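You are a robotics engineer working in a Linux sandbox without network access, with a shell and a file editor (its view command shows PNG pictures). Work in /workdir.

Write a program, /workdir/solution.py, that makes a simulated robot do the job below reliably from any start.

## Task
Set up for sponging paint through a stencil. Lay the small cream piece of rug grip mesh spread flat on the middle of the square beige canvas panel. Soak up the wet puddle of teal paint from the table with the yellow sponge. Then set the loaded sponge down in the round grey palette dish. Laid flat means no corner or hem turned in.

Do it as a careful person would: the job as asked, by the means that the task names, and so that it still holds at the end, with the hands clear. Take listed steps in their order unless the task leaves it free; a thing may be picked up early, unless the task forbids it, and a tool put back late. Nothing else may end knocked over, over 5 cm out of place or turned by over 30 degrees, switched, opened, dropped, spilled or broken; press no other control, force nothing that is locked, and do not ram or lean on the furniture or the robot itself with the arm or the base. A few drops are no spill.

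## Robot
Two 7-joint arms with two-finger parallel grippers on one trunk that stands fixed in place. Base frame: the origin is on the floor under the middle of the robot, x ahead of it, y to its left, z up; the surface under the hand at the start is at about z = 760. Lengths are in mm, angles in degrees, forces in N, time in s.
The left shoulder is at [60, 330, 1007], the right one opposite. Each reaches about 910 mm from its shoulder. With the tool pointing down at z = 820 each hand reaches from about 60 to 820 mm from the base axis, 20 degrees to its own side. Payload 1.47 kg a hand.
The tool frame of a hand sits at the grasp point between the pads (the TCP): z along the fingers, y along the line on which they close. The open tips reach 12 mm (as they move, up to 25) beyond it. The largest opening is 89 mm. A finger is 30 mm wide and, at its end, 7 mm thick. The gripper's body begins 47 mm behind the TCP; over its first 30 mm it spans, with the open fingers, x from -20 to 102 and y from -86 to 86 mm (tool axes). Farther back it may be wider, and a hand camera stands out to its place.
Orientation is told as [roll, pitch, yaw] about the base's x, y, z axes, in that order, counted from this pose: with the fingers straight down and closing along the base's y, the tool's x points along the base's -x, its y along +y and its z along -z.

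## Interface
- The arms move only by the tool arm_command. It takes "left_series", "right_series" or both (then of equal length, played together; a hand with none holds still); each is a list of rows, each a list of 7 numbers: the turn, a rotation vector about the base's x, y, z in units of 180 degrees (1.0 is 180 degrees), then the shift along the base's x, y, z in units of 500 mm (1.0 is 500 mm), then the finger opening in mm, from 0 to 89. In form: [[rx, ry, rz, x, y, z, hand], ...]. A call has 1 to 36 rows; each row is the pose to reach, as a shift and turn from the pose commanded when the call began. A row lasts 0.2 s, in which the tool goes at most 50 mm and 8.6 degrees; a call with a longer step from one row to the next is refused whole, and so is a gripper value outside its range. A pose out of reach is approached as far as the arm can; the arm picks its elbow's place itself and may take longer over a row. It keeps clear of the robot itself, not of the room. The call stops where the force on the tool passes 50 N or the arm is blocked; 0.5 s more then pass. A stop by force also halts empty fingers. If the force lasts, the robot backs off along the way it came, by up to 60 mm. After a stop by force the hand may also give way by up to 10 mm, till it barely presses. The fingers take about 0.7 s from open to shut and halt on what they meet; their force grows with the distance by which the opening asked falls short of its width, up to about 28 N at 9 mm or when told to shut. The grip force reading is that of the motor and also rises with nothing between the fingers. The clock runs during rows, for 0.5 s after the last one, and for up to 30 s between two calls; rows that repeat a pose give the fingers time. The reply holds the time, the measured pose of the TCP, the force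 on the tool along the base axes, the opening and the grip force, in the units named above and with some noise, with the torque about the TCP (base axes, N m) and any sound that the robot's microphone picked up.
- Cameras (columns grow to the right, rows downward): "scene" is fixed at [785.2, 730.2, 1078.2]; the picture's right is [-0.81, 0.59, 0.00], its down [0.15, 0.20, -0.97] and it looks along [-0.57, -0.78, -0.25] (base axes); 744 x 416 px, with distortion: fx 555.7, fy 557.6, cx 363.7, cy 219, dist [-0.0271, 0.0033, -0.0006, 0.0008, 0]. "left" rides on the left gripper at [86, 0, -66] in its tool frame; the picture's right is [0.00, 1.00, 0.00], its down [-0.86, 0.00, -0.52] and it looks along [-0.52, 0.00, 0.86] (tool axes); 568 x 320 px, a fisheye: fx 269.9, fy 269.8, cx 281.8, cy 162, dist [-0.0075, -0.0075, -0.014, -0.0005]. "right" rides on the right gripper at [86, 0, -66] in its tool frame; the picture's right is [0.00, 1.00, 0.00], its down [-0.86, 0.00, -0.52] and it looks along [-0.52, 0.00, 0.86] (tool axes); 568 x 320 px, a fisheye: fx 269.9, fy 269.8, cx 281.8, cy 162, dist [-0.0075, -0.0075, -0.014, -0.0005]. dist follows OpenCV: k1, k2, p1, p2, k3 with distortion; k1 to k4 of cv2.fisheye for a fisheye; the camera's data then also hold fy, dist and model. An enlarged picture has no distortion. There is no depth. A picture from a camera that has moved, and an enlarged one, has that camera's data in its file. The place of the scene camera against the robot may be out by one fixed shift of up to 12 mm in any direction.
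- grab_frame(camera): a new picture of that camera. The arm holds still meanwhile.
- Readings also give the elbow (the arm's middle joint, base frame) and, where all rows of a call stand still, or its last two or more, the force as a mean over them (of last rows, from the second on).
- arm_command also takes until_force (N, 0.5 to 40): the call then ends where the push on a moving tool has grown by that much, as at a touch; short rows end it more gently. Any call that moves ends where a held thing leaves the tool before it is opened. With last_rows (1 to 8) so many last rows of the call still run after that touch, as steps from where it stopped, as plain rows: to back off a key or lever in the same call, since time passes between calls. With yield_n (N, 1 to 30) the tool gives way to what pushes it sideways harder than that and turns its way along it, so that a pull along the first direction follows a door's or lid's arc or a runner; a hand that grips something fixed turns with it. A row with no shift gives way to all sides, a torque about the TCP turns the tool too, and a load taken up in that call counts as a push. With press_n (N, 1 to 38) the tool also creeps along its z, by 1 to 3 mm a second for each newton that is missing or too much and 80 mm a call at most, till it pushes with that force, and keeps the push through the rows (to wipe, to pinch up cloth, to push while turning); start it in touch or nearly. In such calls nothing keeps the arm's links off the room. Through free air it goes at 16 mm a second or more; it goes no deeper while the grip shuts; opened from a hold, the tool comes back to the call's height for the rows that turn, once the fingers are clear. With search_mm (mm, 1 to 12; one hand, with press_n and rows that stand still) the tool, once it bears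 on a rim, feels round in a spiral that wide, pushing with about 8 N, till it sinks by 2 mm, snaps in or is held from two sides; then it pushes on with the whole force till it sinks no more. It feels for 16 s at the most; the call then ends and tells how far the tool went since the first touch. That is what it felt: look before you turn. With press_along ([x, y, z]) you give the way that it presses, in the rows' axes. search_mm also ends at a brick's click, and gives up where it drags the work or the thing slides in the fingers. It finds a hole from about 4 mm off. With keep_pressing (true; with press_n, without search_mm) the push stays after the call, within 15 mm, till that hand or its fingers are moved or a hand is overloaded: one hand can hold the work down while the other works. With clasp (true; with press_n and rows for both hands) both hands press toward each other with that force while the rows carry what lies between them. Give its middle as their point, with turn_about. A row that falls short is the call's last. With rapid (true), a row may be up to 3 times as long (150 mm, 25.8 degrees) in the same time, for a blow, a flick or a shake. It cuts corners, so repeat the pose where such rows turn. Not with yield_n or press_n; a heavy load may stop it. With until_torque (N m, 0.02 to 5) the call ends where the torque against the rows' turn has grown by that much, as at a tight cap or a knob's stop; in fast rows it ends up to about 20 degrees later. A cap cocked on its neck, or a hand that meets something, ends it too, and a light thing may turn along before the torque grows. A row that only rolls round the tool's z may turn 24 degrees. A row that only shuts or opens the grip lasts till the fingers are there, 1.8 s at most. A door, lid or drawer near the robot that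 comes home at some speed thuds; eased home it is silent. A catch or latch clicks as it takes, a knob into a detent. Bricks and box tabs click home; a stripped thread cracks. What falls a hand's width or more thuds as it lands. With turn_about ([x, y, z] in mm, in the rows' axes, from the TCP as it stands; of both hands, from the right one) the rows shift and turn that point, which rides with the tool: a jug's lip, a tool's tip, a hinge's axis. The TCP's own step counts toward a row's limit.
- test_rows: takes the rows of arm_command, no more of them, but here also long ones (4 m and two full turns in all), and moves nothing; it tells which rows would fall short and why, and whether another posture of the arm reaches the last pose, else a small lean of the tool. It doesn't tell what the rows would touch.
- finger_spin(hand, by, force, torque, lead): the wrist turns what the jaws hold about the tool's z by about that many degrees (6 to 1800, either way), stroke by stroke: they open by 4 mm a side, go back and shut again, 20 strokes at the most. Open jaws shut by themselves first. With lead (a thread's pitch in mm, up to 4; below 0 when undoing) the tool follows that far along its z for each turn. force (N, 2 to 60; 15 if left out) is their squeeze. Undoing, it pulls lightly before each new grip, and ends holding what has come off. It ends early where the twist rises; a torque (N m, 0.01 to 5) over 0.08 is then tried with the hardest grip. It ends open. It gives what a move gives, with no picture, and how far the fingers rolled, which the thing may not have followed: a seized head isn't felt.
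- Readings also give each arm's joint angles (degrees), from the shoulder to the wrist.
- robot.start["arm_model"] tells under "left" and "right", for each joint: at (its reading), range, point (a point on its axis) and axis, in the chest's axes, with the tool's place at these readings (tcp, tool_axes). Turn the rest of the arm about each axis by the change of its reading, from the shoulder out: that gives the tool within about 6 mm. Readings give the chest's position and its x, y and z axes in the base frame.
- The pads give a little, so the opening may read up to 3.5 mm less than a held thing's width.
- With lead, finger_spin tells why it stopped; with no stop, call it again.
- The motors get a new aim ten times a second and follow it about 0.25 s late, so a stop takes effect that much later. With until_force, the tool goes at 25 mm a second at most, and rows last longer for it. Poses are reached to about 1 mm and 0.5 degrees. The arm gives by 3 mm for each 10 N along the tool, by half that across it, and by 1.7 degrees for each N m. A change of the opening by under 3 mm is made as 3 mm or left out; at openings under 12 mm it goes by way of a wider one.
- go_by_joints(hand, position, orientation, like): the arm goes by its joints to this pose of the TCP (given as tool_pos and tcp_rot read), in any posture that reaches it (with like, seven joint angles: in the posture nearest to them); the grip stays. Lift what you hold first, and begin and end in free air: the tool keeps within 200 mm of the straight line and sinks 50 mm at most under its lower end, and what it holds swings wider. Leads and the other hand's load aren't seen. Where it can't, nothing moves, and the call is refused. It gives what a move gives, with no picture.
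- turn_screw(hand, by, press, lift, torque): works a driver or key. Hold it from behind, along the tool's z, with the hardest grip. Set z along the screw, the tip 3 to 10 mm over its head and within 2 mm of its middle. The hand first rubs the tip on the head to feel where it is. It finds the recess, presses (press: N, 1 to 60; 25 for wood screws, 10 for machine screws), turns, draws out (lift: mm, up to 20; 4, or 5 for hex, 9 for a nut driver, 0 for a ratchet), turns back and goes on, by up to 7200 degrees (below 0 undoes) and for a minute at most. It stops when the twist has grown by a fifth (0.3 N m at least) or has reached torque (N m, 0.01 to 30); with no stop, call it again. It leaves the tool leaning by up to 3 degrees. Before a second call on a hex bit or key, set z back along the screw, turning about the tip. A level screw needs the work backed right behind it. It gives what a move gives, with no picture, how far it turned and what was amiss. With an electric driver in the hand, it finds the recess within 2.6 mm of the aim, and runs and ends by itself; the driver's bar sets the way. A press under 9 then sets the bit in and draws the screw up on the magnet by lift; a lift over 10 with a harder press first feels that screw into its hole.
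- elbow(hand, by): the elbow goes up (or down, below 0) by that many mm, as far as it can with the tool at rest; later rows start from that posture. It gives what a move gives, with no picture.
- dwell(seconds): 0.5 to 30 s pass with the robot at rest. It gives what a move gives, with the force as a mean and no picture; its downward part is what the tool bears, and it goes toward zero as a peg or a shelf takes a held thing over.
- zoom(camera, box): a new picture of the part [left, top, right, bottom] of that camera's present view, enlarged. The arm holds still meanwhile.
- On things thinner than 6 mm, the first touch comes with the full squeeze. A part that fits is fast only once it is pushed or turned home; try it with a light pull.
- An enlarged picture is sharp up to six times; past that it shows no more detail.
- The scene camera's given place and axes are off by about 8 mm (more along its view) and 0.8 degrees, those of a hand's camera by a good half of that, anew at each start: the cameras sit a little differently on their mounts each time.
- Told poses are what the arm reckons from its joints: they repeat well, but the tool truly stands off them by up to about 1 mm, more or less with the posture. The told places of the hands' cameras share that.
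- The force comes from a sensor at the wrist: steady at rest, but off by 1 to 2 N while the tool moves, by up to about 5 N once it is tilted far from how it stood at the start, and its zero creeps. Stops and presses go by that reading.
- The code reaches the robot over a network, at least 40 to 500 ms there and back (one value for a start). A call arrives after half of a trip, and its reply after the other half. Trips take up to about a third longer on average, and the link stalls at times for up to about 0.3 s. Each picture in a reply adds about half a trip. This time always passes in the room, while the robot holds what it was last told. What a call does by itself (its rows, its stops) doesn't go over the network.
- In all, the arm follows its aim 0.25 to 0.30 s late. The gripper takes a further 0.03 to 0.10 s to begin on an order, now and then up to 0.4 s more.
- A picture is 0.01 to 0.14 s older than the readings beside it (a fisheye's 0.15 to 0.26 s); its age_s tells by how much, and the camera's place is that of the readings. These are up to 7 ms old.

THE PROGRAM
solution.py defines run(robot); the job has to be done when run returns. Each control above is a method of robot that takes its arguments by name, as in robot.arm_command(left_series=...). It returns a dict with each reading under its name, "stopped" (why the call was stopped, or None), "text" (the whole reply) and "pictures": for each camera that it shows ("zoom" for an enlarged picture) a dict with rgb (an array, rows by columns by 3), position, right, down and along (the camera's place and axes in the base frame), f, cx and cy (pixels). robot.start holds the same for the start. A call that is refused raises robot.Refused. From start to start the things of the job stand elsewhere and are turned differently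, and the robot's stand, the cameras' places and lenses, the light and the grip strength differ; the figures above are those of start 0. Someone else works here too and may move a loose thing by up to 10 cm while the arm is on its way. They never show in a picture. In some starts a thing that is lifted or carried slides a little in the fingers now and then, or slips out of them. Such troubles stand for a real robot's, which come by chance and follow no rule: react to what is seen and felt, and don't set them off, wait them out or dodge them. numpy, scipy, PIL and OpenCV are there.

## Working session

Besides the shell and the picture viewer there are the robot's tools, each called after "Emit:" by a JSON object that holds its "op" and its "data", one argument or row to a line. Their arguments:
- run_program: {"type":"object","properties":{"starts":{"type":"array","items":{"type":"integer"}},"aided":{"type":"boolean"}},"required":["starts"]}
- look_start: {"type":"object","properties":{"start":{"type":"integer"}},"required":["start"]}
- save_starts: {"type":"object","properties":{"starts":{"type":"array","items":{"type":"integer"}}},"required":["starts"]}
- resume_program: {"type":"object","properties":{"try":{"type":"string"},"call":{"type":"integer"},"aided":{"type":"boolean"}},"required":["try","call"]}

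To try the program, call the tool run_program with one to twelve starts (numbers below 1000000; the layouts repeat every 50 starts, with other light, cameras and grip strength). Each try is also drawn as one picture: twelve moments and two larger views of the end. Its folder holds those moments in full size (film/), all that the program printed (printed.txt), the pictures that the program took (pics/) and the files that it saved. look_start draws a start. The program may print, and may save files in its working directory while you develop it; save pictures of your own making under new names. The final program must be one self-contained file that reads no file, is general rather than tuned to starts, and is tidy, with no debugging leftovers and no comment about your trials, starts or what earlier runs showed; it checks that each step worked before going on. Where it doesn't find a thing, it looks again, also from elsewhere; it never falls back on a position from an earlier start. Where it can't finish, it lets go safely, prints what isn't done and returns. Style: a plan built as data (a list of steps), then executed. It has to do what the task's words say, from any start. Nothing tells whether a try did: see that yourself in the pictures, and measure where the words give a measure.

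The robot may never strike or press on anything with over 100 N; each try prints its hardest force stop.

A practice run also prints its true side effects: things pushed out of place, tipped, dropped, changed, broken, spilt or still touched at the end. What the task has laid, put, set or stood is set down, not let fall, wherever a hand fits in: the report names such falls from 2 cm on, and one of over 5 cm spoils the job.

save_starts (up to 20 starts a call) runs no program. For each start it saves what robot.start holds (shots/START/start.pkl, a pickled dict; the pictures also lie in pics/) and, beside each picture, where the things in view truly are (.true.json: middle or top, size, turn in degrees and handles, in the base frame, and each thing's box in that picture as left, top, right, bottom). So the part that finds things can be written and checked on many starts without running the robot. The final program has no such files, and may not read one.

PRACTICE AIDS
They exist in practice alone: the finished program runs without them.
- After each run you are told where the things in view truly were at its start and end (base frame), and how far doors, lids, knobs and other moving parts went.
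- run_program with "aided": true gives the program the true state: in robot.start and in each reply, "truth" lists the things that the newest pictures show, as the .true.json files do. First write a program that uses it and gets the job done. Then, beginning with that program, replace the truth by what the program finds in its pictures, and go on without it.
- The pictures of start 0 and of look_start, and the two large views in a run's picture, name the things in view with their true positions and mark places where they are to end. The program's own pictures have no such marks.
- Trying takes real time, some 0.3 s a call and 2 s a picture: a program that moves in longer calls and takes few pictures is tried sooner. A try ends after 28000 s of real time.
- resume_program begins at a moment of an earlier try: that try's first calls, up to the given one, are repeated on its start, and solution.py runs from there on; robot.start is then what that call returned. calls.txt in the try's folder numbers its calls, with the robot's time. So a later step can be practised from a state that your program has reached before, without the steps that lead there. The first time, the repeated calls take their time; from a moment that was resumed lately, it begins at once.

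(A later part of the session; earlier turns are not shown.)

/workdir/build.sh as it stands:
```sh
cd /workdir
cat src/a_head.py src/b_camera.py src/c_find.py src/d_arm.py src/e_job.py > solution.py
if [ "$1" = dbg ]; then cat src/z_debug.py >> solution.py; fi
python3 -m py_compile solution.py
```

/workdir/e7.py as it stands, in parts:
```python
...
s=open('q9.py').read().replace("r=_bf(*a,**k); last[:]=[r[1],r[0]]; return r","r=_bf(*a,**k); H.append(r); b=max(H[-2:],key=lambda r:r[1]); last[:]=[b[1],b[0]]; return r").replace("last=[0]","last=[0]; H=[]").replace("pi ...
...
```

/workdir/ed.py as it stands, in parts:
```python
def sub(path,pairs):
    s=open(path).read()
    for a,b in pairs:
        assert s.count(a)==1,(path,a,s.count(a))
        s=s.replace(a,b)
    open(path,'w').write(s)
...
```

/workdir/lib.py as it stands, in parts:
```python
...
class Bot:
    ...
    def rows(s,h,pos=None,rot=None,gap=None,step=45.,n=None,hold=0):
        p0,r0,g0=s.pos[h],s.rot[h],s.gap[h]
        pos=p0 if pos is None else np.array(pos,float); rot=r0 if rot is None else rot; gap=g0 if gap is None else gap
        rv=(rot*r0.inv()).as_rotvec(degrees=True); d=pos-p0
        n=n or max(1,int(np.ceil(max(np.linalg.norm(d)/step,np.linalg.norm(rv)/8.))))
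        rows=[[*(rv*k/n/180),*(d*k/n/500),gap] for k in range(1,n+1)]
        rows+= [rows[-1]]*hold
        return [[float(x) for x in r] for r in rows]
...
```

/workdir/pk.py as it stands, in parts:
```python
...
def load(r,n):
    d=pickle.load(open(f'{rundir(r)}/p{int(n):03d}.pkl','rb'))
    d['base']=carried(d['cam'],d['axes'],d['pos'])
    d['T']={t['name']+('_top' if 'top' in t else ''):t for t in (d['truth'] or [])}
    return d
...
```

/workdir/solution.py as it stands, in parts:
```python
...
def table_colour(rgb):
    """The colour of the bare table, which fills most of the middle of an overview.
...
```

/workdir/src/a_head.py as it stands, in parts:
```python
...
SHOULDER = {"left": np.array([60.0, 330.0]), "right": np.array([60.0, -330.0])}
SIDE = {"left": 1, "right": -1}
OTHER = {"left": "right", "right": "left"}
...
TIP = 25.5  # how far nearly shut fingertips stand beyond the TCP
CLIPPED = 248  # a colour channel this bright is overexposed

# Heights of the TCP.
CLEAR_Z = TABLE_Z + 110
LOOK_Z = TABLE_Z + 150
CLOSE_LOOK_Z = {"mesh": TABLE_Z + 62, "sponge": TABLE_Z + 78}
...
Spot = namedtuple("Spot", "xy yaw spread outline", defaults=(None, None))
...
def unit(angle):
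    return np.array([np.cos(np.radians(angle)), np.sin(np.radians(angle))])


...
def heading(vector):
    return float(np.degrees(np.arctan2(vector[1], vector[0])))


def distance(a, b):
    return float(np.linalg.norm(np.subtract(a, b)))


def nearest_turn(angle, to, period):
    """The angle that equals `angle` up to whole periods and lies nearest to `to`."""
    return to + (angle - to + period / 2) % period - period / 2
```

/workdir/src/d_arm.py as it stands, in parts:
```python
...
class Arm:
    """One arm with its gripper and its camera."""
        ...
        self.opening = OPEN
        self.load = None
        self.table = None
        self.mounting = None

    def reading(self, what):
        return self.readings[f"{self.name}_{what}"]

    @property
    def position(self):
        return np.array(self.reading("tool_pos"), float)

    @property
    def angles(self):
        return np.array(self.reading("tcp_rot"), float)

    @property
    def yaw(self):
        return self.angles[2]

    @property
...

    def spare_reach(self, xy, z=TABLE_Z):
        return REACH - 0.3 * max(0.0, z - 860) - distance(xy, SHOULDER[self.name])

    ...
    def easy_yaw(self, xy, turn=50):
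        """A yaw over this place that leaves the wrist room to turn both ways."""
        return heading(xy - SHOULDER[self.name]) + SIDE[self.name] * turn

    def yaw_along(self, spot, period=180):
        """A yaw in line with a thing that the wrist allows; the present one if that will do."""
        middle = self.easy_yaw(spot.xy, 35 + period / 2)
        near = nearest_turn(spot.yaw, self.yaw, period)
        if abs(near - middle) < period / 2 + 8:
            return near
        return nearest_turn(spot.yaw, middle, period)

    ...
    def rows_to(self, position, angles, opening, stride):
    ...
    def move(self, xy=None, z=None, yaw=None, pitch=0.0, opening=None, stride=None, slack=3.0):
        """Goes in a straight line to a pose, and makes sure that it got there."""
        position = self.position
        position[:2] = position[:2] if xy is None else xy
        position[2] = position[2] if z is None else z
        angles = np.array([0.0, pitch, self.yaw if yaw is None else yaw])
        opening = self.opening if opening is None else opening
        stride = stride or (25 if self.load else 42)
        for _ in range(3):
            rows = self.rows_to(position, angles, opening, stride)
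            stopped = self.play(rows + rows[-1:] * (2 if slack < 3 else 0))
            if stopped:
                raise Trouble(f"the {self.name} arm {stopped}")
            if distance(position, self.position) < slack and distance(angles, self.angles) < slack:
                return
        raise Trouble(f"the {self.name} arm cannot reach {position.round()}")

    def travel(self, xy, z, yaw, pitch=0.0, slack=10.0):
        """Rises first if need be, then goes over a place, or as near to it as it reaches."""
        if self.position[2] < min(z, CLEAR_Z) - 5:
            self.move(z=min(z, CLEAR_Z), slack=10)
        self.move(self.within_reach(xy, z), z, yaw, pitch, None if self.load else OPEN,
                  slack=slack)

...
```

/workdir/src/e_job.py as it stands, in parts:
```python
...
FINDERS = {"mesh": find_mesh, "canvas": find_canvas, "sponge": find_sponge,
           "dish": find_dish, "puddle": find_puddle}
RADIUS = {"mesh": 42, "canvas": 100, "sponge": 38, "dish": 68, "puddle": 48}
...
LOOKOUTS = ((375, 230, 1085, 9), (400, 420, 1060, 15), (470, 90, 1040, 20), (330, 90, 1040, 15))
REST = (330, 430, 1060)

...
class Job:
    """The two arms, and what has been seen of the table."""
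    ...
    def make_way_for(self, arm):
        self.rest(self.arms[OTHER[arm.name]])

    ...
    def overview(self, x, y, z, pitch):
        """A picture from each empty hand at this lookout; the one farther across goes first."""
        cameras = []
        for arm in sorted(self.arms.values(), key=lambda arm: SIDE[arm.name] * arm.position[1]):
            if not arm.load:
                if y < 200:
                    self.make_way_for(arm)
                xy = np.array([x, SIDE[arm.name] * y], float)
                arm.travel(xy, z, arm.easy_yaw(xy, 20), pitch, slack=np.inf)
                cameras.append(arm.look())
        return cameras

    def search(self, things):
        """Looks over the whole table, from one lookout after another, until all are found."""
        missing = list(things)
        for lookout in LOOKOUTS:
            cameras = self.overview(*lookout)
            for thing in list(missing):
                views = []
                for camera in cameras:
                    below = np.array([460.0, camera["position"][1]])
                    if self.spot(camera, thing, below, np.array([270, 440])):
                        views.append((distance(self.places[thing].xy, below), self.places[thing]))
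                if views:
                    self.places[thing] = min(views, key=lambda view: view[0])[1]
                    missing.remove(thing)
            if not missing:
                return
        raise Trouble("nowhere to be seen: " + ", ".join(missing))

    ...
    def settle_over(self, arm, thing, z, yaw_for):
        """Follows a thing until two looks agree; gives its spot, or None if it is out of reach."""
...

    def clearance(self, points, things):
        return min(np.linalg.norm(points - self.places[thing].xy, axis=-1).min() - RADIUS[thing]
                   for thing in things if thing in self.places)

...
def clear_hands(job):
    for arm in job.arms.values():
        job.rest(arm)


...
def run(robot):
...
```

View /workdir/v/t.png

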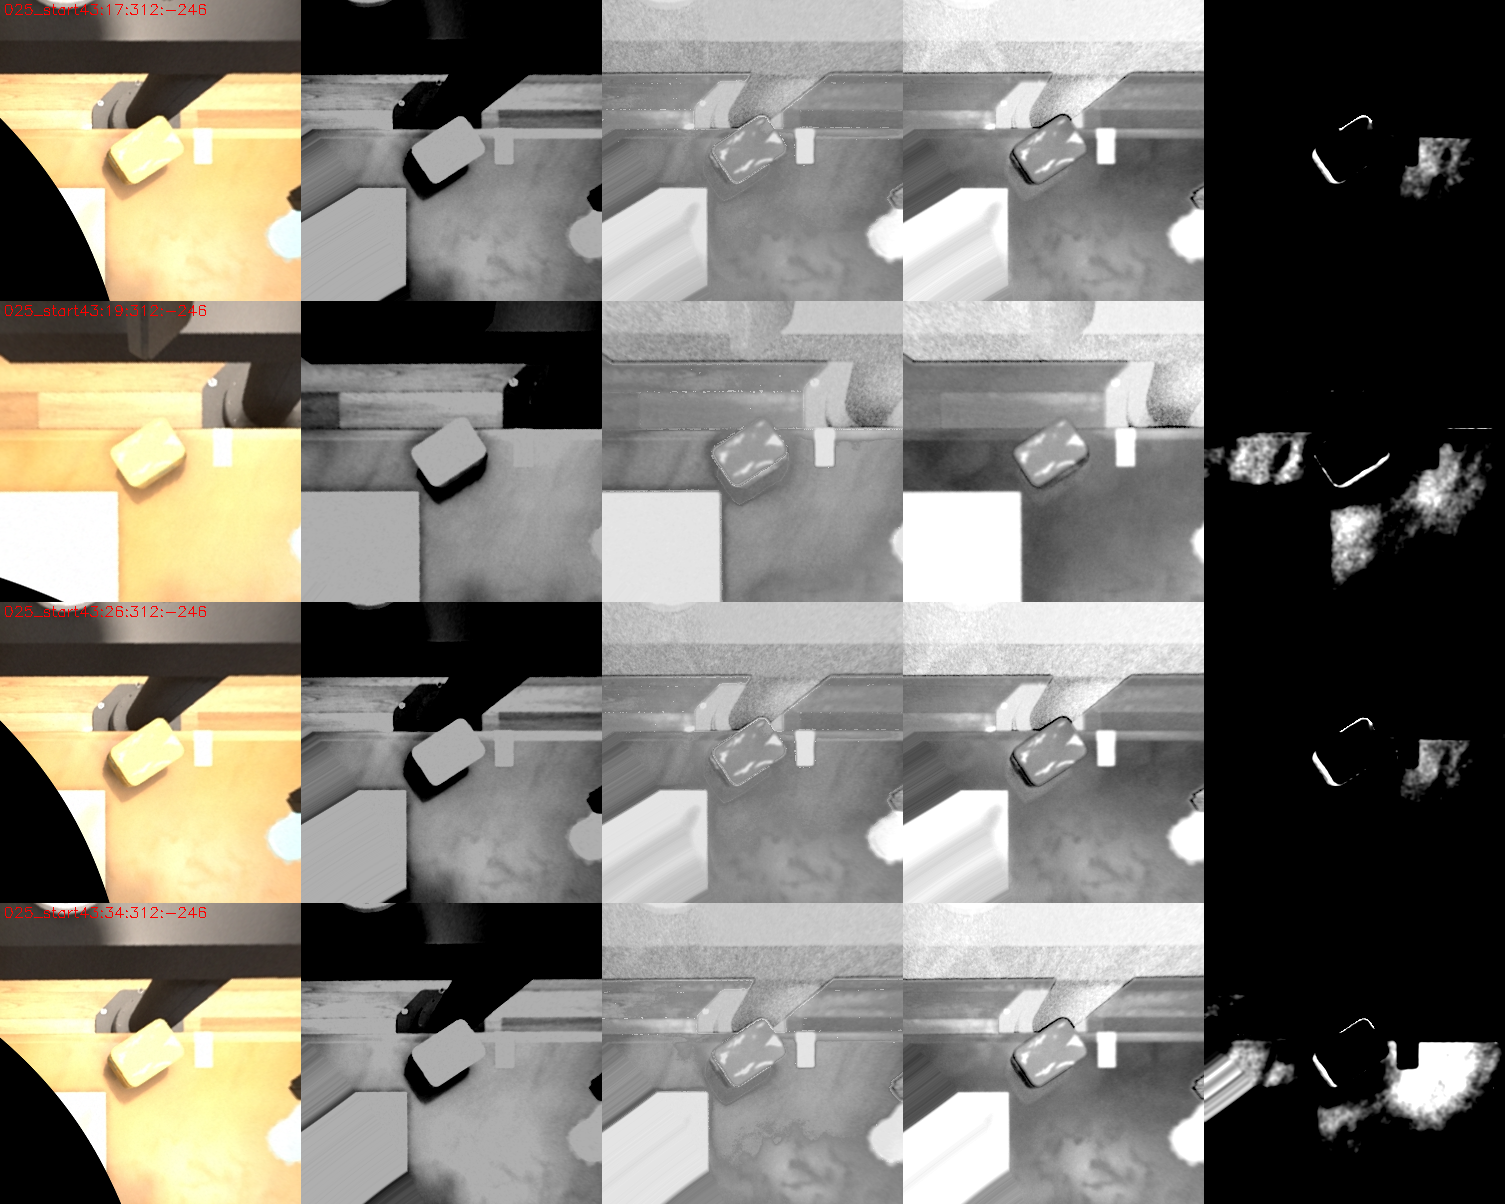

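```bash
cd /workdir && python3 - <<'E'
from ed import *
sub('src/a_head.py',[("""CLIPPED = 248  # a colour channel this bright is overexposed
""","""CLIPPED = 248  # a colour channel this bright is overexposed
DAZZLED = 270  # a camera to which the table is this red mixes up glare and pale things
""")])
sub('src/d_arm.py',[('''        return np.array(self.reading("tcp_rot"), float)
''','''        """Roll, pitch and yaw; the yaw runs through the wrist's range without a jump."""
        roll, pitch, yaw = self.reading("tcp_rot")
        return np.array([roll, pitch, nearest_turn(yaw, 105 * SIDE[self.name], 360)])
'''),
('''    def spare_reach(self''','''    @property
    def dazzled(self):
        return self.table[0] > DAZZLED

    def spare_reach(self'''),
("rows = self.rows_to(position, angles, opening, stride)\n","rows = self.rows_to(position, angles, opening, stride)[:34]\n")])
sub('src/e_job.py',[('''                        views.append((distance(self.places[thing].xy, below), self.places[thing]))
''','''                        found = self.places[thing]
                        doubt = camera["table"][0] > DAZZLED, distance(found.xy, below)
                        views.append((doubt, found))
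'''),
('''    def clearance(self''','''    def approach(self, arm, thing):
        """Brings a hand close over a thing, as settle_over; the other sights for a dazzled one."""
        guide = self.arms[OTHER[arm.name]]
        can_guide = not guide.load and guide.spare_reach(self.places[thing].xy) > 0
        if not (arm.dazzled and can_guide) or guide.dazzled:
            guide = arm
        self.make_way_for(guide)
        heights = LOOK_Z, CLOSE_LOOK_Z[thing]
        for z in heights:
            spot = self.settle_over(guide, thing, z, guide.yaw_along)
            if not spot or arm.spare_reach(spot.xy) < 0:
                return None
        if guide is not arm:
            self.make_way_for(arm)
            for z in heights:
                arm.travel(spot.xy, z, arm.yaw_along(spot))
        return spot

    def clearance(self'''),
('''            self.make_way_for(arm)
            if self.settle_over(arm, thing, LOOK_Z, arm.yaw_along):
                spot = self.settle_over(arm, thing, CLOSE_LOOK_Z[thing], arm.yaw_along)
                if spot:
                    grasp(self, arm, spot)
''','''            spot = self.approach(arm, thing)
            if spot:
                grasp(self, arm, spot)
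''')])
E
sh build.sh dbg; awk 'length>100' src/[a-e]*.py
cat >> solution.py <<'E'

def _run(robot):
    job = Job(robot)
    for name, places in (("left", [(477, 170), (380, 570), (340, -250)]), ("right", [(477, -170), (400, -500), (400, 200)])):
        arm = job.arms[name]; job.make_way_for(arm)
        for xy in places:
            xy = np.array(xy, float)
            for turn in (222, 28):
                try:
                    arm.travel(xy, LOOK_Z, arm.easy_yaw(xy, turn)); print("at", name, xy, turn, arm.angles.round(1), arm.reading("joint angles")[6])
                except Exception as e: print("FAIL", name, xy, turn, e)
    arm = job.arms["left"]; job.make_way_for(arm)
    arm.travel(np.array([380., 570]), LOOK_Z, 255); arm.travel(np.array([340., -250]), LOOK_Z, -36); print("long swing", arm.angles.round(1))
    clear_hands(job)
E
```

```text
(no output)
```

Emit:
{"op": "run_program", "data": {
  "starts": [0],
  "aided": true
}}

```text
start 0: the program ran to its end; ended at 99 s after 19 calls; force stops 0; side effects: none; picture: runs/026_start0/film.png
truly, at the start (base frame, mm): rug grip mesh middle [445.0, 120.0, 761.0], its own corners [[422.0, 153.0, 761.0], [411.0, 98.0, 761.0], [472.0, 86.0, 761.0], [483.0, 141.0, 761.0]], 100% lying open; canvas face top [425.0, -360.0, 764.0], turned -90.0 degrees; sponge middle [307.0, -209.0, 774.0]; palette top [450.0, 328.0, 764.0], turned 55.0 degrees; brayer roller middle [600.0, -365.0, 775.0], turned to 0.3 degrees (shut 0.0, open 360.0); canvas panel middle [425.0, -360.0, 762.0], turned -90.0 degrees; brayer middle [595.0, -431.0, 771.0], turned 86.0 degrees; gear stamp middle [715.0, -355.0, 773.0], turned -86.0 degrees; clock stamp middle [710.0, -430.0, 773.0], turned -97.0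 degrees; palette middle [450.0, 328.0, 769.0], turned 55.0 degrees; sepia ink pad lid middle [824.0, -385.0, 776.0], turned to -0.0 degrees (shut 0.0, open 170.0); sepia ink pad middle [827.0, -385.0, 767.0], turned -90.0 degrees; journal page middle [749.0, 18.0, 761.0], its own corners [[620.0, 109.0, 761.0], [631.0, -73.0, 761.0], [873.0, -63.0, 761.0], [870.0, 119.0, 761.0]], 100% lying open; craft mat middle [753.0, 10.0, 760.0], its own corners [[550.0, 262.0, 760.0], [550.0, -242.0, 760.0], [956.0, -242.0, 760.0], [956.0, 262.0, 760.0]], 100% lying open; plywood tag middle [845.0, -515.0, 761.0], turned -93.0 degrees
truly, at the end (base frame, mm): rug grip mesh middle [445.0, 120.0, 761.0], its own corners [[422.0, 153.0, 761.0], [411.0, 98.0, 761.0], [472.0, 86.0, 761.0], [483.0, 141.0, 761.0]], 100% lying open; canvas face top [425.0, -360.0, 764.0], turned -90.0 degrees; sponge middle [307.0, -209.0, 774.0]; palette top [450.0, 328.0, 764.0], turned 55.0 degrees; canvas panel middle [425.0, -360.0, 762.0], turned -90.0 degrees; palette middle [450.0, 328.0, 769.0], turned 55.0 degrees; brayer middle [595.0, -431.0, 771.0], turned 86.0 degrees; brayer roller middle [600.0, -365.0, 775.0], turned to 0.3 degrees (shut 0.0, open 360.0)
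truly, parts that move: brayer roller turns from 0 (shut) to 360 (open) degrees: 0.3 at the start, 0.3 to 0.3 on the way, 0.3 at the end; sepia ink pad lid turns from 0 (shut) to 170 (open) degrees: -0 at the start, -0 to -0 on the way, -0 at the end; heat tool switch slides from 0 (shut) to 12 (open) mm: 0 at the start, 0 to 0 on the way, 0 at the end
at left [477. 170.] 222 [ 2.000e-01 -1.000e-01  2.011e+02] 41.9
at left [477. 170.] 28 [0.  0.1 6.7] -152.3
at left [380. 570.] 222 [ 0.000e+00 -2.000e-01  2.591e+02] 45.4
at left [380. 570.] 28 [-0.2  0.  64.8] -143.9
at left [ 340. -250.] 222 [-2.000e-01  1.000e-01  1.578e+02] 50.6
at left [ 340. -250.] 28 [  0.3   0.1 -36.3] -132.5
at right [ 477. -170.] 222 [-1.00e-01  1.00e-01 -2.01e+02] 42.2
at right [ 477. -170.] 28 [ 0.1  0.  -6.9] -152.0
at right [ 400. -500.] 222 [-1.000e-01  1.000e-01 -2.487e+02] 46.0
at right [ 400. -500.] 28 [  0.1  -0.1 -54.4] -139.1
at right [400. 200.] 222 [ 0.000e+00  1.000e-01 -1.649e+02] 44.7
at right [400. 200.] 28 [ 0.   0.  29.7] -137.7
long swing [ -0.2  -0.1 -36.3]
```

```bash
cd /workdir && sh build.sh dbg && tail -3 solution.py
```

```text
        if not str(a[0]).startswith('  ') and not str(a[0]).startswith('done'): builtins.print(*a)
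    globals()['print'] = quiet
    _run(robot)
```

Emit:
{"op": "run_program", "data": {
  "starts": [43,3044],
  "aided": false
}}

```text
start 43: the program ran to its end; ended at 161 s after 100 calls; force stops 0; side effects: none; picture: runs/027_start43/film.png
truly, at the start (base frame, mm): rug grip mesh middle [445.0, 120.0, 761.0], its own corners [[422.0, 153.0, 761.0], [411.0, 98.0, 761.0], [472.0, 86.0, 761.0], [483.0, 141.0, 761.0]], 100% lying open; canvas face top [425.0, -360.0, 764.0], turned -90.0 degrees; sponge middle [312.0, -246.0, 774.0]; palette top [471.0, 434.0, 764.0], turned -86.0 degrees; canvas panel middle [425.0, -360.0, 762.0], turned -90.0 degrees; brayer roller middle [600.0, -365.0, 775.0], turned to 0.3 degrees (shut 0.0, open 360.0); palette middle [471.0, 434.0, 769.0], turned -86.0 degrees; brayer middle [595.0, -431.0, 771.0], turned 86.0 degrees; journal page middle [749.0, 18.0, 761.0], its own corners [[620.0, 109.0, 761.0], [631.0, -73.0, 761.0], [873.0, -63.0, 761.0], [870.0, 119.0, 761.0]], 100% lying open; craft mat middle [753.0, 10.0, 760.0], its own corners [[550.0, 262.0, 760.0], [550.0, -242.0, 760.0], [956.0, -242.0, 760.0], [956.0, 262.0, 760.0]], 100% lying open; gear stamp middle [715.0, -355.0, 773.0], turned -86.0 degrees
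truly, at the end (base frame, mm): rug grip mesh middle [423.0, -359.0, 765.0], its own corners [[453.0, -332.0, 765.0], [398.0, -328.0, 765.0], [393.0, -390.0, 765.0], [449.0, -394.0, 765.0]], 100% lying open; canvas face top [425.0, -360.0, 764.0], turned -90.0 degrees; sponge middle [470.0, 430.0, 778.0]; palette top [471.0, 434.0, 764.0], turned -86.0 degrees; canvas panel middle [425.0, -360.0, 762.0], turned -90.0 degrees; palette middle [471.0, 434.0, 769.0], turned -86.0 degrees; brayer middle [595.0, -431.0, 771.0], turned 86.0 degrees; brayer roller middle [600.0, -365.0, 775.0], turned to 0.3 degrees (shut 0.0, open 360.0)
truly, parts that move: brayer roller turns from 0 (shut) to 360 (open) degrees: 0.3 at the start, 0.3 to 0.3 on the way, 0.3 at the end; white paint flip lid turns from 0 (shut) to 160 (open) degrees: -0 at the start, -0 to -0 on the way, -0 at the end; teal paint flip lid turns from 0 (shut) to 160 (open) degrees: -0 at the start, -0 to -0 on the way, -0 at the end; sepia ink pad lid turns from 0 (shut) to 170 (open) degrees: -0 at the start, -0 to -0 on the way, -0 at the end

start 3044: the program ran to its end; ended at 170 s after 97 calls; force stops 0; side effects: none; picture: runs/027_start3044/film.png
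truly, at the start (base frame, mm): rug grip mesh middle [445.0, 120.0, 761.0], its own corners [[422.0, 153.0, 761.0], [411.0, 98.0, 761.0], [472.0, 86.0, 761.0], [483.0, 141.0, 761.0]], 100% lying open; canvas face top [425.0, -360.0, 764.0], turned -90.0 degrees; sponge middle [494.0, -82.0, 774.0]; palette top [344.0, 367.0, 764.0], turned 90.0 degrees; brayer roller middle [600.0, -365.0, 775.0], turned to 0.3 degrees (shut 0.0, open 360.0); brayer middle [595.0, -431.0, 771.0], turned 86.0 degrees; canvas panel middle [425.0, -360.0, 762.0], turned -90.0 degrees; gear stamp middle [715.0, -355.0, 773.0], turned -86.0 degrees; clock stamp middle [710.0, -430.0, 773.0], turned -97.0 degrees; palette middle [344.0, 367.0, 769.0], turned 90.0 degrees; sepia ink pad lid middle [824.0, -385.0, 776.0], turned to -0.0 degrees (shut 0.0, open 170.0); sepia ink pad middle [827.0, -385.0, 767.0], turned -90.0 degrees; teal paint flip lid middle [872.0, -146.0, 855.0], turned to -0.0 degrees (shut 0.0, open 160.0); plywood tag middle [845.0, -515.0, 761.0], turned -93.0 degrees; paint bottle middle [873.0, -145.0, 805.0], turned -23.0 degrees; journal page middle [749.0, 18.0, 761.0], its own corners [[620.0, 109.0, 761.0], [631.0, -73.0, 761.0], [873.0, -63.0, 761.0], [870.0, 119.0, 761.0]], 100% lying open
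truly, at the end (base frame, mm): rug grip mesh middle [423.0, -362.0, 765.0], its own corners [[454.0, -337.0, 765.0], [399.0, -330.0, 765.0], [391.0, -391.0, 765.0], [447.0, -399.0, 765.0]], 100% lying open; canvas face top [425.0, -360.0, 764.0], turned -90.0 degrees; sponge middle [343.0, 365.0, 778.0]; palette top [344.0, 367.0, 764.0], turned 90.0 degrees; palette middle [344.0, 367.0, 769.0], turned 90.0 degrees; canvas panel middle [425.0, -360.0, 762.0], turned -90.0 degrees; brayer middle [595.0, -431.0, 771.0], turned 86.0 degrees; brayer roller middle [600.0, -365.0, 775.0], turned to 0.3 degrees (shut 0.0, open 360.0)
truly, parts that move: brayer roller turns from 0 (shut) to 360 (open) degrees: 0.3 at the start, 0.3 to 0.3 on the way, 0.3 at the end; sepia ink pad lid turns from 0 (shut) to 170 (open) degrees: -0 at the start, -0 to -0 on the way, -0 at the end; teal paint flip lid turns from 0 (shut) to 160 (open) degrees: -0 at the start, -0 to -0 on the way, -0 at the end
```

```bash
cd /workdir && cat > fuzz.py <<'E'
"""kinematic mock: the program's logic over many layouts, with moved things and slips"""
import os,sys,json,glob,io,contextlib,traceback; os.environ['OMP_NUM_THREADS']=os.environ['OPENBLAS_NUM_THREADS']='1'
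exec(''.join(open(f'src/{n}.py').read() for n in('a_head','b_camera','c_find','d_arm','e_job')))
from multiprocessing import Pool
class Refused(Exception): pass
class Mock:
    Refused=Refused
    def __init__(s,seed,rough):
        r=s.r=np.random.default_rng(seed); s.notes=[]; s.calls=0
        o=np.array([r.choice([-50,0,50]),r.choice([-50,0,50,100])])
        s.T={'canvas':[o+[425.,-360],-90.],'mesh':[o+[445.,120],r.uniform(0,360)],'puddle':[o+[405.,-70],0.]}
        s.edge=o[0]+290
        for th,lo,hi in(('dish',(340,300),(560,590)),('sponge',(300,-260),(570,260))):
            while True:
                xy=r.uniform(lo,hi)
                if s.free(th,xy): s.T[th]=[xy,r.uniform(-90,90)]; break
        s.paint=True; s.held={}; s.P={'left':np.array([438.,150,1028]),'right':np.array([518.,-353,1009])}
        s.R={n:Rotation.identity() for n in s.P}; s.gap={n:89. for n in s.P}
        s.moves=set(r.integers(5,70,size=r.integers(0,3))) if rough else set(); s.slips=int(r.integers(0,3)) if rough else 0
        s.dazzle={n:(300 if r.random()<.15 else 200) for n in s.P}; s.start=s.read()
    def free(s,th,xy):
        if xy[0]-RADIUS[th]*.4<s.edge-20 or xy[0]>s.edge+290: return False
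        return all(distance(xy,v[0])>RADIUS[th]+RADIUS[k]-5 for k,v in s.T.items() if k!=th)
    def yaw(s,n): return s.R[n].as_euler('xyz',degrees=True)[2]
    def read(s):
        d={'stopped':None}
        for n in s.P:
            d[n+'_tool_pos']=s.P[n]+s.r.normal(0,.3,3); d[n+'_tcp_rot']=s.R[n].as_euler('xyz',degrees=True)
            d[n+'_finger_gap']=s.gap[n]; d[n+'_grasp_force']=4. if s.held.get(n)=='sponge' else 0.
        return d
    def arm_command(s,left_series=None,right_series=None,until_force=None,press_n=None):
        s.calls+=1
        if s.calls>2500: raise RuntimeError('endless')
        n='left' if left_series else 'right'; rows=np.array(left_series or right_series)
        if not 1<=len(rows)<=36: s.notes.append('REFUSED rows'); raise Refused('rows')
        p0,R0=s.P[n].copy(),s.R[n]; Rs=[Rotation.from_rotvec(w[:3]*np.pi)*R0 for w in rows]; Ps=p0+rows[:,3:6]*500
        for a,b,c,d in zip([p0,*Ps],Ps,[R0,*Rs],Rs):
            if distance(a,b)>50 or np.degrees((d*c.inv()).magnitude())>8.6: s.notes.append('REFUSED step'); raise Refused('step')
        if s.calls in s.moves:
            th=s.r.choice([t for t in('mesh','sponge','dish','canvas') if t not in s.held.values()])
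            for _ in range(20):
                d=unit(s.r.uniform(0,360))*s.r.uniform(30,100)
                if s.free(th,s.T[th][0]+d) and min(s.P[k][2] for k in s.P)>860 and min(distance(s.T[th][0]+d,SHOULDER[k]) for k in s.P)<690:
                    rider={'canvas':'mesh','dish':'sponge'}.get(th)
                    if rider and distance(s.T[rider][0],s.T[th][0])<60: s.T[rider][0]=s.T[rider][0]+d
                    s.T[th][0]=s.T[th][0]+d; s.notes.append('moved '+th); break
        stopped=None
        for p,R,w in zip(Ps,Rs,rows):
            th=s.held.get(n); dyaw=nearest_turn(R.as_euler('xyz',degrees=True)[2]-s.yaw(n),0,360)
            s.P[n],s.R[n],s.gap[n]=p.copy(),R,w[6]
            rel=nearest_turn(SIDE[n]*(s.yaw(n)-heading(p[:2]-SHOULDER[n])),120,360)
            if not -5<rel<290 and s.calls>4: s.notes.append('WRIST')
            if distance(p[:2],SHOULDER[n])>715: s.notes.append('REACH')
            if distance(s.P['left'],s.P['right'])<200: s.notes.append('ARMS NEAR')
            if th: s.T[th]=[p[:2].copy(),s.T[th][1]+dyaw]
            if th=='sponge' and p[2]<800:
                if distance(p[:2],s.T['puddle'][0])<15: s.paint=False
                if 25<distance(p[:2],s.T['dish'][0])<90: s.notes.append('RUBS dish')
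                if distance(p[:2],s.T['mesh'][0])<50: s.notes.append('RUBS mesh')
                if abs(p[:2]-s.T['canvas'][0]).max()<95 and not s.paint: s.notes.append('RUBS canvas')
            if th and w[6]>{'mesh':19,'sponge':42}[th]: del s.held[n]
            elif th and s.slips and p[2]>815 and s.r.random()<.012:
                del s.held[n]; s.slips-=1; s.T[th][1]+=s.r.normal(0,15); s.notes.append('slip '+th)
            elif not th:
                for t,g,z in(('mesh',14,800),('sponge',34,812)):
                    if w[6]<g and p[2]<z and distance(p[:2],s.T[t][0])<12 and (t=='mesh' or w[6]>20): s.held[n]=t
            floor=760+(4 if abs(p[:2]-s.T['canvas'][0]).max()<75 or distance(p[:2],s.T['dish'][0])<50 else 0)
            if until_force and p[2]<floor+(38 if s.held.get(n)=='sponge' else 28): stopped='touch'; break
        return dict(s.read(),stopped=stopped)
def picture(self):
    m=self.robot; self.readings.update(m.read()); self.table=np.array([m.dazzle[self.name],150,100])
    return dict(position=np.array([86.,0,-66]),right=np.zeros(3),down=np.zeros(3),along=np.zeros(3),table=self.table,m=m)
Arm.picture=picture; Arm.still_holds=lambda self,c:self.robot.held.get(self.name)==self.load
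def finder(th):
    def f(c,centre,half,floor=None):
        m=c['m']; xy,yaw=m.T[th]
        if th in m.held.values() or (abs(xy-centre)>half).any() or distance(xy,c['position'][:2])>1.3*(c['position'][2]-760)+60 or m.r.random()<.03: return None
        if th=='mesh' and c['table'][0]>270 and abs(xy-m.T['canvas'][0]).max()<75: return None
        if th=='puddle': return Spot(xy,0.,outline=np.float32([[xy+40*unit(a)] for a in range(0,360,30)])) if m.paint else None
        return Spot(xy+m.r.normal(0,1,2),nearest_turn(yaw,0,{'mesh':360,'sponge':180}.get(th,90))+m.r.normal(0,1),1.0)
    return f
for th in FINDERS: FINDERS[th]=finder(th)
def teal_points(c,centre): return centre+(np.random.default_rng(0).uniform(-35,35,(200,2)) if c['m'].paint else np.zeros((0,2)))
def one(a):
    m=Mock(*a); out=io.StringIO()
    try:
        with contextlib.redirect_stdout(out): run(m)
    except Exception: return a,['CRASH '+traceback.format_exc()[-300:]],m.notes,out.getvalue()
    bad=[k for k,v in(('paint',m.paint),('mesh off',distance(m.T['mesh'][0],m.T['canvas'][0])>12),('sponge off',distance(m.T['sponge'][0],m.T['dish'][0])>18),('held',m.held),('said not done','not done' in out.getvalue())) if v]
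    return a,bad+sorted({x for x in m.notes if x[0].isupper()}),m.notes,out.getvalue()
if __name__=='__main__':
    for rough in(0,1):
        with Pool(2) as p: R=p.map(one,[(k,rough) for k in range(int(sys.argv[1]))])
        C=Counter(tuple(r[1]) for r in R); print('rough',rough,'ok',C[()],'of',len(R))
        for k,v in C.most_common():
            if k:
                e=[r for r in R if tuple(r[1])==k]
                print(' ',v,k,[r[0][0] for r in e[:4]],[x for x in e[0][2] if x[0].islower()],Counter(l.split(': ')[-1] for r in e for l in r[3].splitlines() if l.startswith('setback')).most_common(3))
E
time python3 fuzz.py 400
```

```text
rough 0 ok 381 of 400
  9 ('ARMS NEAR',) [49, 90, 126, 157] [] []
  9 ('paint', 'sponge off', 'said not done') [73, 79, 87, 107] [] [('mesh', 54), ('the check failed', 9)]
  1 ('paint', 'sponge off', 'said not done', 'ARMS NEAR') [65] [] [('mesh', 6), ('the check failed', 1)]
rough 1 ok 379 of 400
  9 ('ARMS NEAR',) [1, 14, 54, 65] [] [('the mesh is not in the right hand', 3), ('the sponge is not in the left hand', 1)]
  9 ('paint', 'sponge off', 'said not done') [38, 40, 50, 147] ['slip mesh', 'moved dish', 'moved dish'] [('mesh', 54), ('the check failed', 8), ('the mesh is not in the right hand', 2)]
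  2 ('paint', 'mesh off', 'sponge off', 'said not done') [0, 399] ['slip mesh'] [('the mesh does not stay in view', 11), ('the mesh is not in the right hand', 2), ('mesh', 1)]
  1 ('paint', 'sponge off', 'said not done', 'ARMS NEAR') [264] ['slip mesh'] [('mesh', 6), ('the mesh is not in the right hand', 1), ('the check failed', 1)]
real	0m18.101s
user	0m33.845s
sys	0m0.149s
```

```bash
cd /workdir && cat > fz2.py <<'E'
exec(open('fuzz.py').read().split("if __name__=='__main__':")[0])
_ac=Mock.arm_command
def ac(s,**k):
    n=len(s.notes); b={q:s.P[q].round() for q in s.P}; r=_ac(s,**k)
    new=set(s.notes[n:])
    if new: print('  @',s.calls,new,[f.name for f in traceback.extract_stack() if f.name not in('<module>','one','run','ac','play','move','travel')],list(k)[0][0],*b.values(),'->',s.P[list(k)[0][:-7]].round())
    return r
Mock.arm_command=ac
for a in sys.argv[1:]:
    a=eval(a); m=Mock(*a); print('==',a,m.dazzle,{k:v[0].round().tolist() for k,v in m.T.items()}); print('\n'.join([l for l in one(a)[3].splitlines() if not l.startswith('done')][:4]))
E
python3 fz2.py 49,0 90,0 126,0 1,1 14,1 54,1 0,1 399,1 | cut -c1-230
```

```text
== (49, 0) {'left': 200, 'right': 300} {'canvas': [375.0, -360.0], 'mesh': [395.0, 120.0], 'puddle': [355.0, -70.0], 'dish': [426.0, 481.0], 'sponge': [304.0, 144.0]}
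  @ 26 {'ARMS NEAR'} ['mesh_is_laid', 'inspect', 'locate'] l [ 330.  430. 1060.] [ 330. -431. 1059.] -> [ 347. -300.  909.]
  @ 70 {'ARMS NEAR'} ['mesh_is_laid', 'inspect', 'locate'] l [ 330.  430. 1061.] [ 330. -430. 1060.] -> [ 347. -299.  910.]
== (90, 0) {'left': 200, 'right': 300} {'canvas': [425.0, -360.0], 'mesh': [445.0, 120.0], 'puddle': [405.0, -70.0], 'dish': [454.0, 421.0], 'sponge': [334.0, 104.0]}
  @ 72 {'ARMS NEAR'} ['mesh_is_laid', 'inspect', 'locate'] l [ 384. -282.  910.] [ 330. -430. 1060.] -> [ 376. -265.  970.]
== (126, 0) {'left': 200, 'right': 300} {'canvas': [375.0, -410.0], 'mesh': [395.0, 70.0], 'puddle': [355.0, -120.0], 'dish': [355.0, 584.0], 'sponge': [328.0, 165.0]}
  @ 26 {'ARMS NEAR'} ['mesh_is_laid', 'inspect', 'locate'] l [ 330.  431. 1060.] [ 331. -430. 1060.] -> [ 331. -307.  910.]
  @ 70 {'ARMS NEAR'} ['mesh_is_laid', 'inspect', 'locate'] l [ 330.  429. 1060.] [ 330. -430. 1060.] -> [ 332. -306.  910.]
== (1, 1) {'left': 200, 'right': 200} {'canvas': [425.0, -310.0], 'mesh': [445.0, 170.0], 'puddle': [405.0, -20.0], 'dish': [372.0, 575.0], 'sponge': [307.0, 132.0]}
  @ 62 {'ARMS NEAR'} ['sponge_is_in_dish', 'inspect', 'locate'] r [ 330.  431. 1060.] [ 330. -430. 1060.] -> [284. 324. 909.]
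== (14, 1) {'left': 200, 'right': 300} {'canvas': [375.0, -260.0], 'mesh': [395.0, 220.0], 'puddle': [355.0, 30.0], 'dish': [495.0, 549.0], 'sponge': [448.0, 136.0]}
  @ 15 {'slip mesh'} ['lay_mesh', 'carry'] r [ 330.  430. 1060.] [420. 101. 837.] -> [ 410. -140.  837.]
setback: lay the mesh flat on the middle of the canvas: the mesh is not in the right hand
  @ 24 {'ARMS NEAR'} ['pick_up_mesh', 'take', 'approach', 'settle_over', 'locate'] l [ 374. -260.  910.] [ 330. -430. 1060.] -> [ 374. -260.  970.]
== (54, 1) {'left': 200, 'right': 300} {'canvas': [375.0, -410.0], 'mesh': [395.0, 70.0], 'puddle': [355.0, -120.0], 'dish': [358.0, 467.0], 'sponge': [335.0, 222.0]}
  @ 15 {'slip mesh'} ['lay_mesh', 'carry'] r [ 330.  430. 1061.] [450. -51. 837.] -> [ 441. -290.  837.]
setback: lay the mesh flat on the middle of the canvas: the mesh is not in the right hand
  @ 43 {'ARMS NEAR'} ['mesh_is_laid', 'inspect', 'locate'] l [ 330.  430. 1060.] [ 330. -430. 1060.] -> [ 331. -307.  910.]
  @ 90 {'ARMS NEAR'} ['mesh_is_laid', 'inspect', 'locate'] l [ 330.  430. 1060.] [ 331. -430. 1060.] -> [ 330. -307.  910.]
== (0, 1) {'left': 200, 'right': 300} {'canvas': [475.0, -310.0], 'mesh': [495.0, 170.0], 'puddle': [455.0, -20.0], 'dish': [349.0, 305.0], 'sponge': [546.0, 55.0]}
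  @ 16 {'slip mesh'} ['lay_mesh', 'carry'] r [ 330.  430. 1061.] [ 510. -190.  837.] -> [ 475. -310.  837.]
setback: lay the mesh flat on the middle of the canvas: the mesh is not in the right hand
setback: pick up the mesh: the mesh does not stay in view
setback: pick up the mesh: nowhere to be seen: mesh
== (399, 1) {'left': 200, 'right': 300} {'canvas': [475.0, -310.0], 'mesh': [495.0, 170.0], 'puddle': [455.0, -20.0], 'dish': [464.0, 442.0], 'sponge': [410.0, -111.0]}
  @ 16 {'slip mesh'} ['lay_mesh', 'carry'] r [ 330.  430. 1060.] [ 540. -190.  837.] -> [ 475. -309.  837.]
setback: lay the mesh flat on the middle of the canvas: the mesh is not in the right hand
setback: pick up the mesh: the mesh does not stay in view
setback: pick up the mesh: the mesh does not stay in view
```

View /workdir/runs/027_start43/pics/000_scene.png

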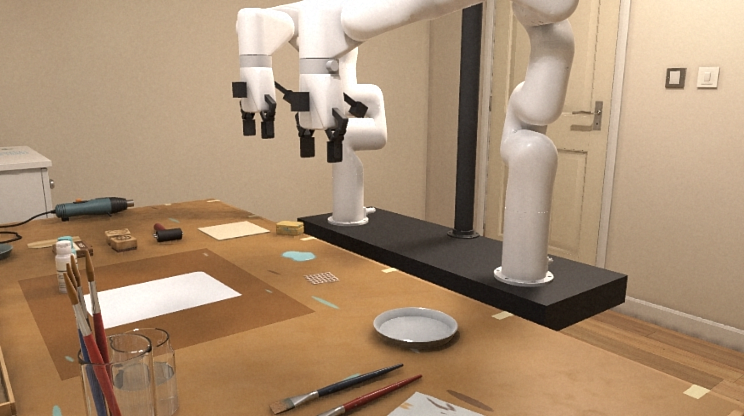

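```bash
cd /workdir && python3 - <<'E'
import json,glob
from collections import defaultdict
L=defaultdict(list)
for k in range(50):
    for D in (f'shots/{3000+k}',):
        T={t['name']:t for f in glob.glob(D+'/pics/*.true.json') for t in json.load(open(f))['things'] if 'centre' in t}
        L[tuple(T['canvas panel']['centre'][:2])].append(k)
for k,v in sorted(L.items()): print(k,v)
E
```

```text
(375.0, -310.0) [2, 3, 10, 17, 25]
(375.0, -260.0) [4, 40, 41, 49]
(425.0, -360.0) [0, 11, 13, 16, 21, 23, 26, 28, 30, 36, 37, 43, 44, 46, 47]
(425.0, -310.0) [7, 18, 19, 22, 31, 34, 38, 39, 48]
(425.0, -260.0) [12, 42, 45]
(475.0, -360.0) [1, 14]
(475.0, -310.0) [5, 6, 9, 20, 24, 29, 32, 33, 35]
(475.0, -260.0) [8, 15, 27]
```

```bash
cd /workdir && sed -i 's/^REST = (330, 430, 1060)/REST = (320, 540, 1060)/' src/e_job.py && python3 fuzz.py 400 | cut -c1-200 && cat > src/x_gain.py <<'E'


# ---- development: overexpose one camera
_run2 = run
def run(robot):
    T = {t['name']: t for t in robot.start['truth'] if 'centre' in t}
    which = 'right' if T['canvas panel']['centre'][0] != 425 else 'left'
    grab, gain = robot.grab_frame, {}
    class R:
        def __getattr__(self, k): return getattr(robot, k)
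        def grab_frame(self, camera):
            r = grab(camera=camera)
            if camera == which:
                p = r['pictures'][camera]
                g = gain.setdefault(0, 228 / table_colour(p['rgb'])[1])
                p['rgb'] = np.uint8(np.minimum(p['rgb'] * g, 255))
            return r
    print('overexposed:', which)
    _run2(R())
E
sh build.sh dbg; cat src/x_gain.py >> solution.py
```

```text
rough 0 ok 390 of 400
  10 ('paint', 'sponge off', 'said not done') [65, 73, 79, 87] [] [('mesh', 60), ('the check failed', 10)]
rough 1 ok 388 of 400
  10 ('paint', 'sponge off', 'said not done') [38, 40, 50, 147] ['slip mesh', 'moved dish', 'moved dish'] [('mesh', 60), ('the check failed', 9), ('the mesh is not in the right hand', 3)]
  2 ('paint', 'mesh off', 'sponge off', 'said not done') [0, 399] ['slip mesh'] [('the mesh does not stay in view', 11), ('the mesh is not in the right hand', 2), ('mesh', 1)]
```

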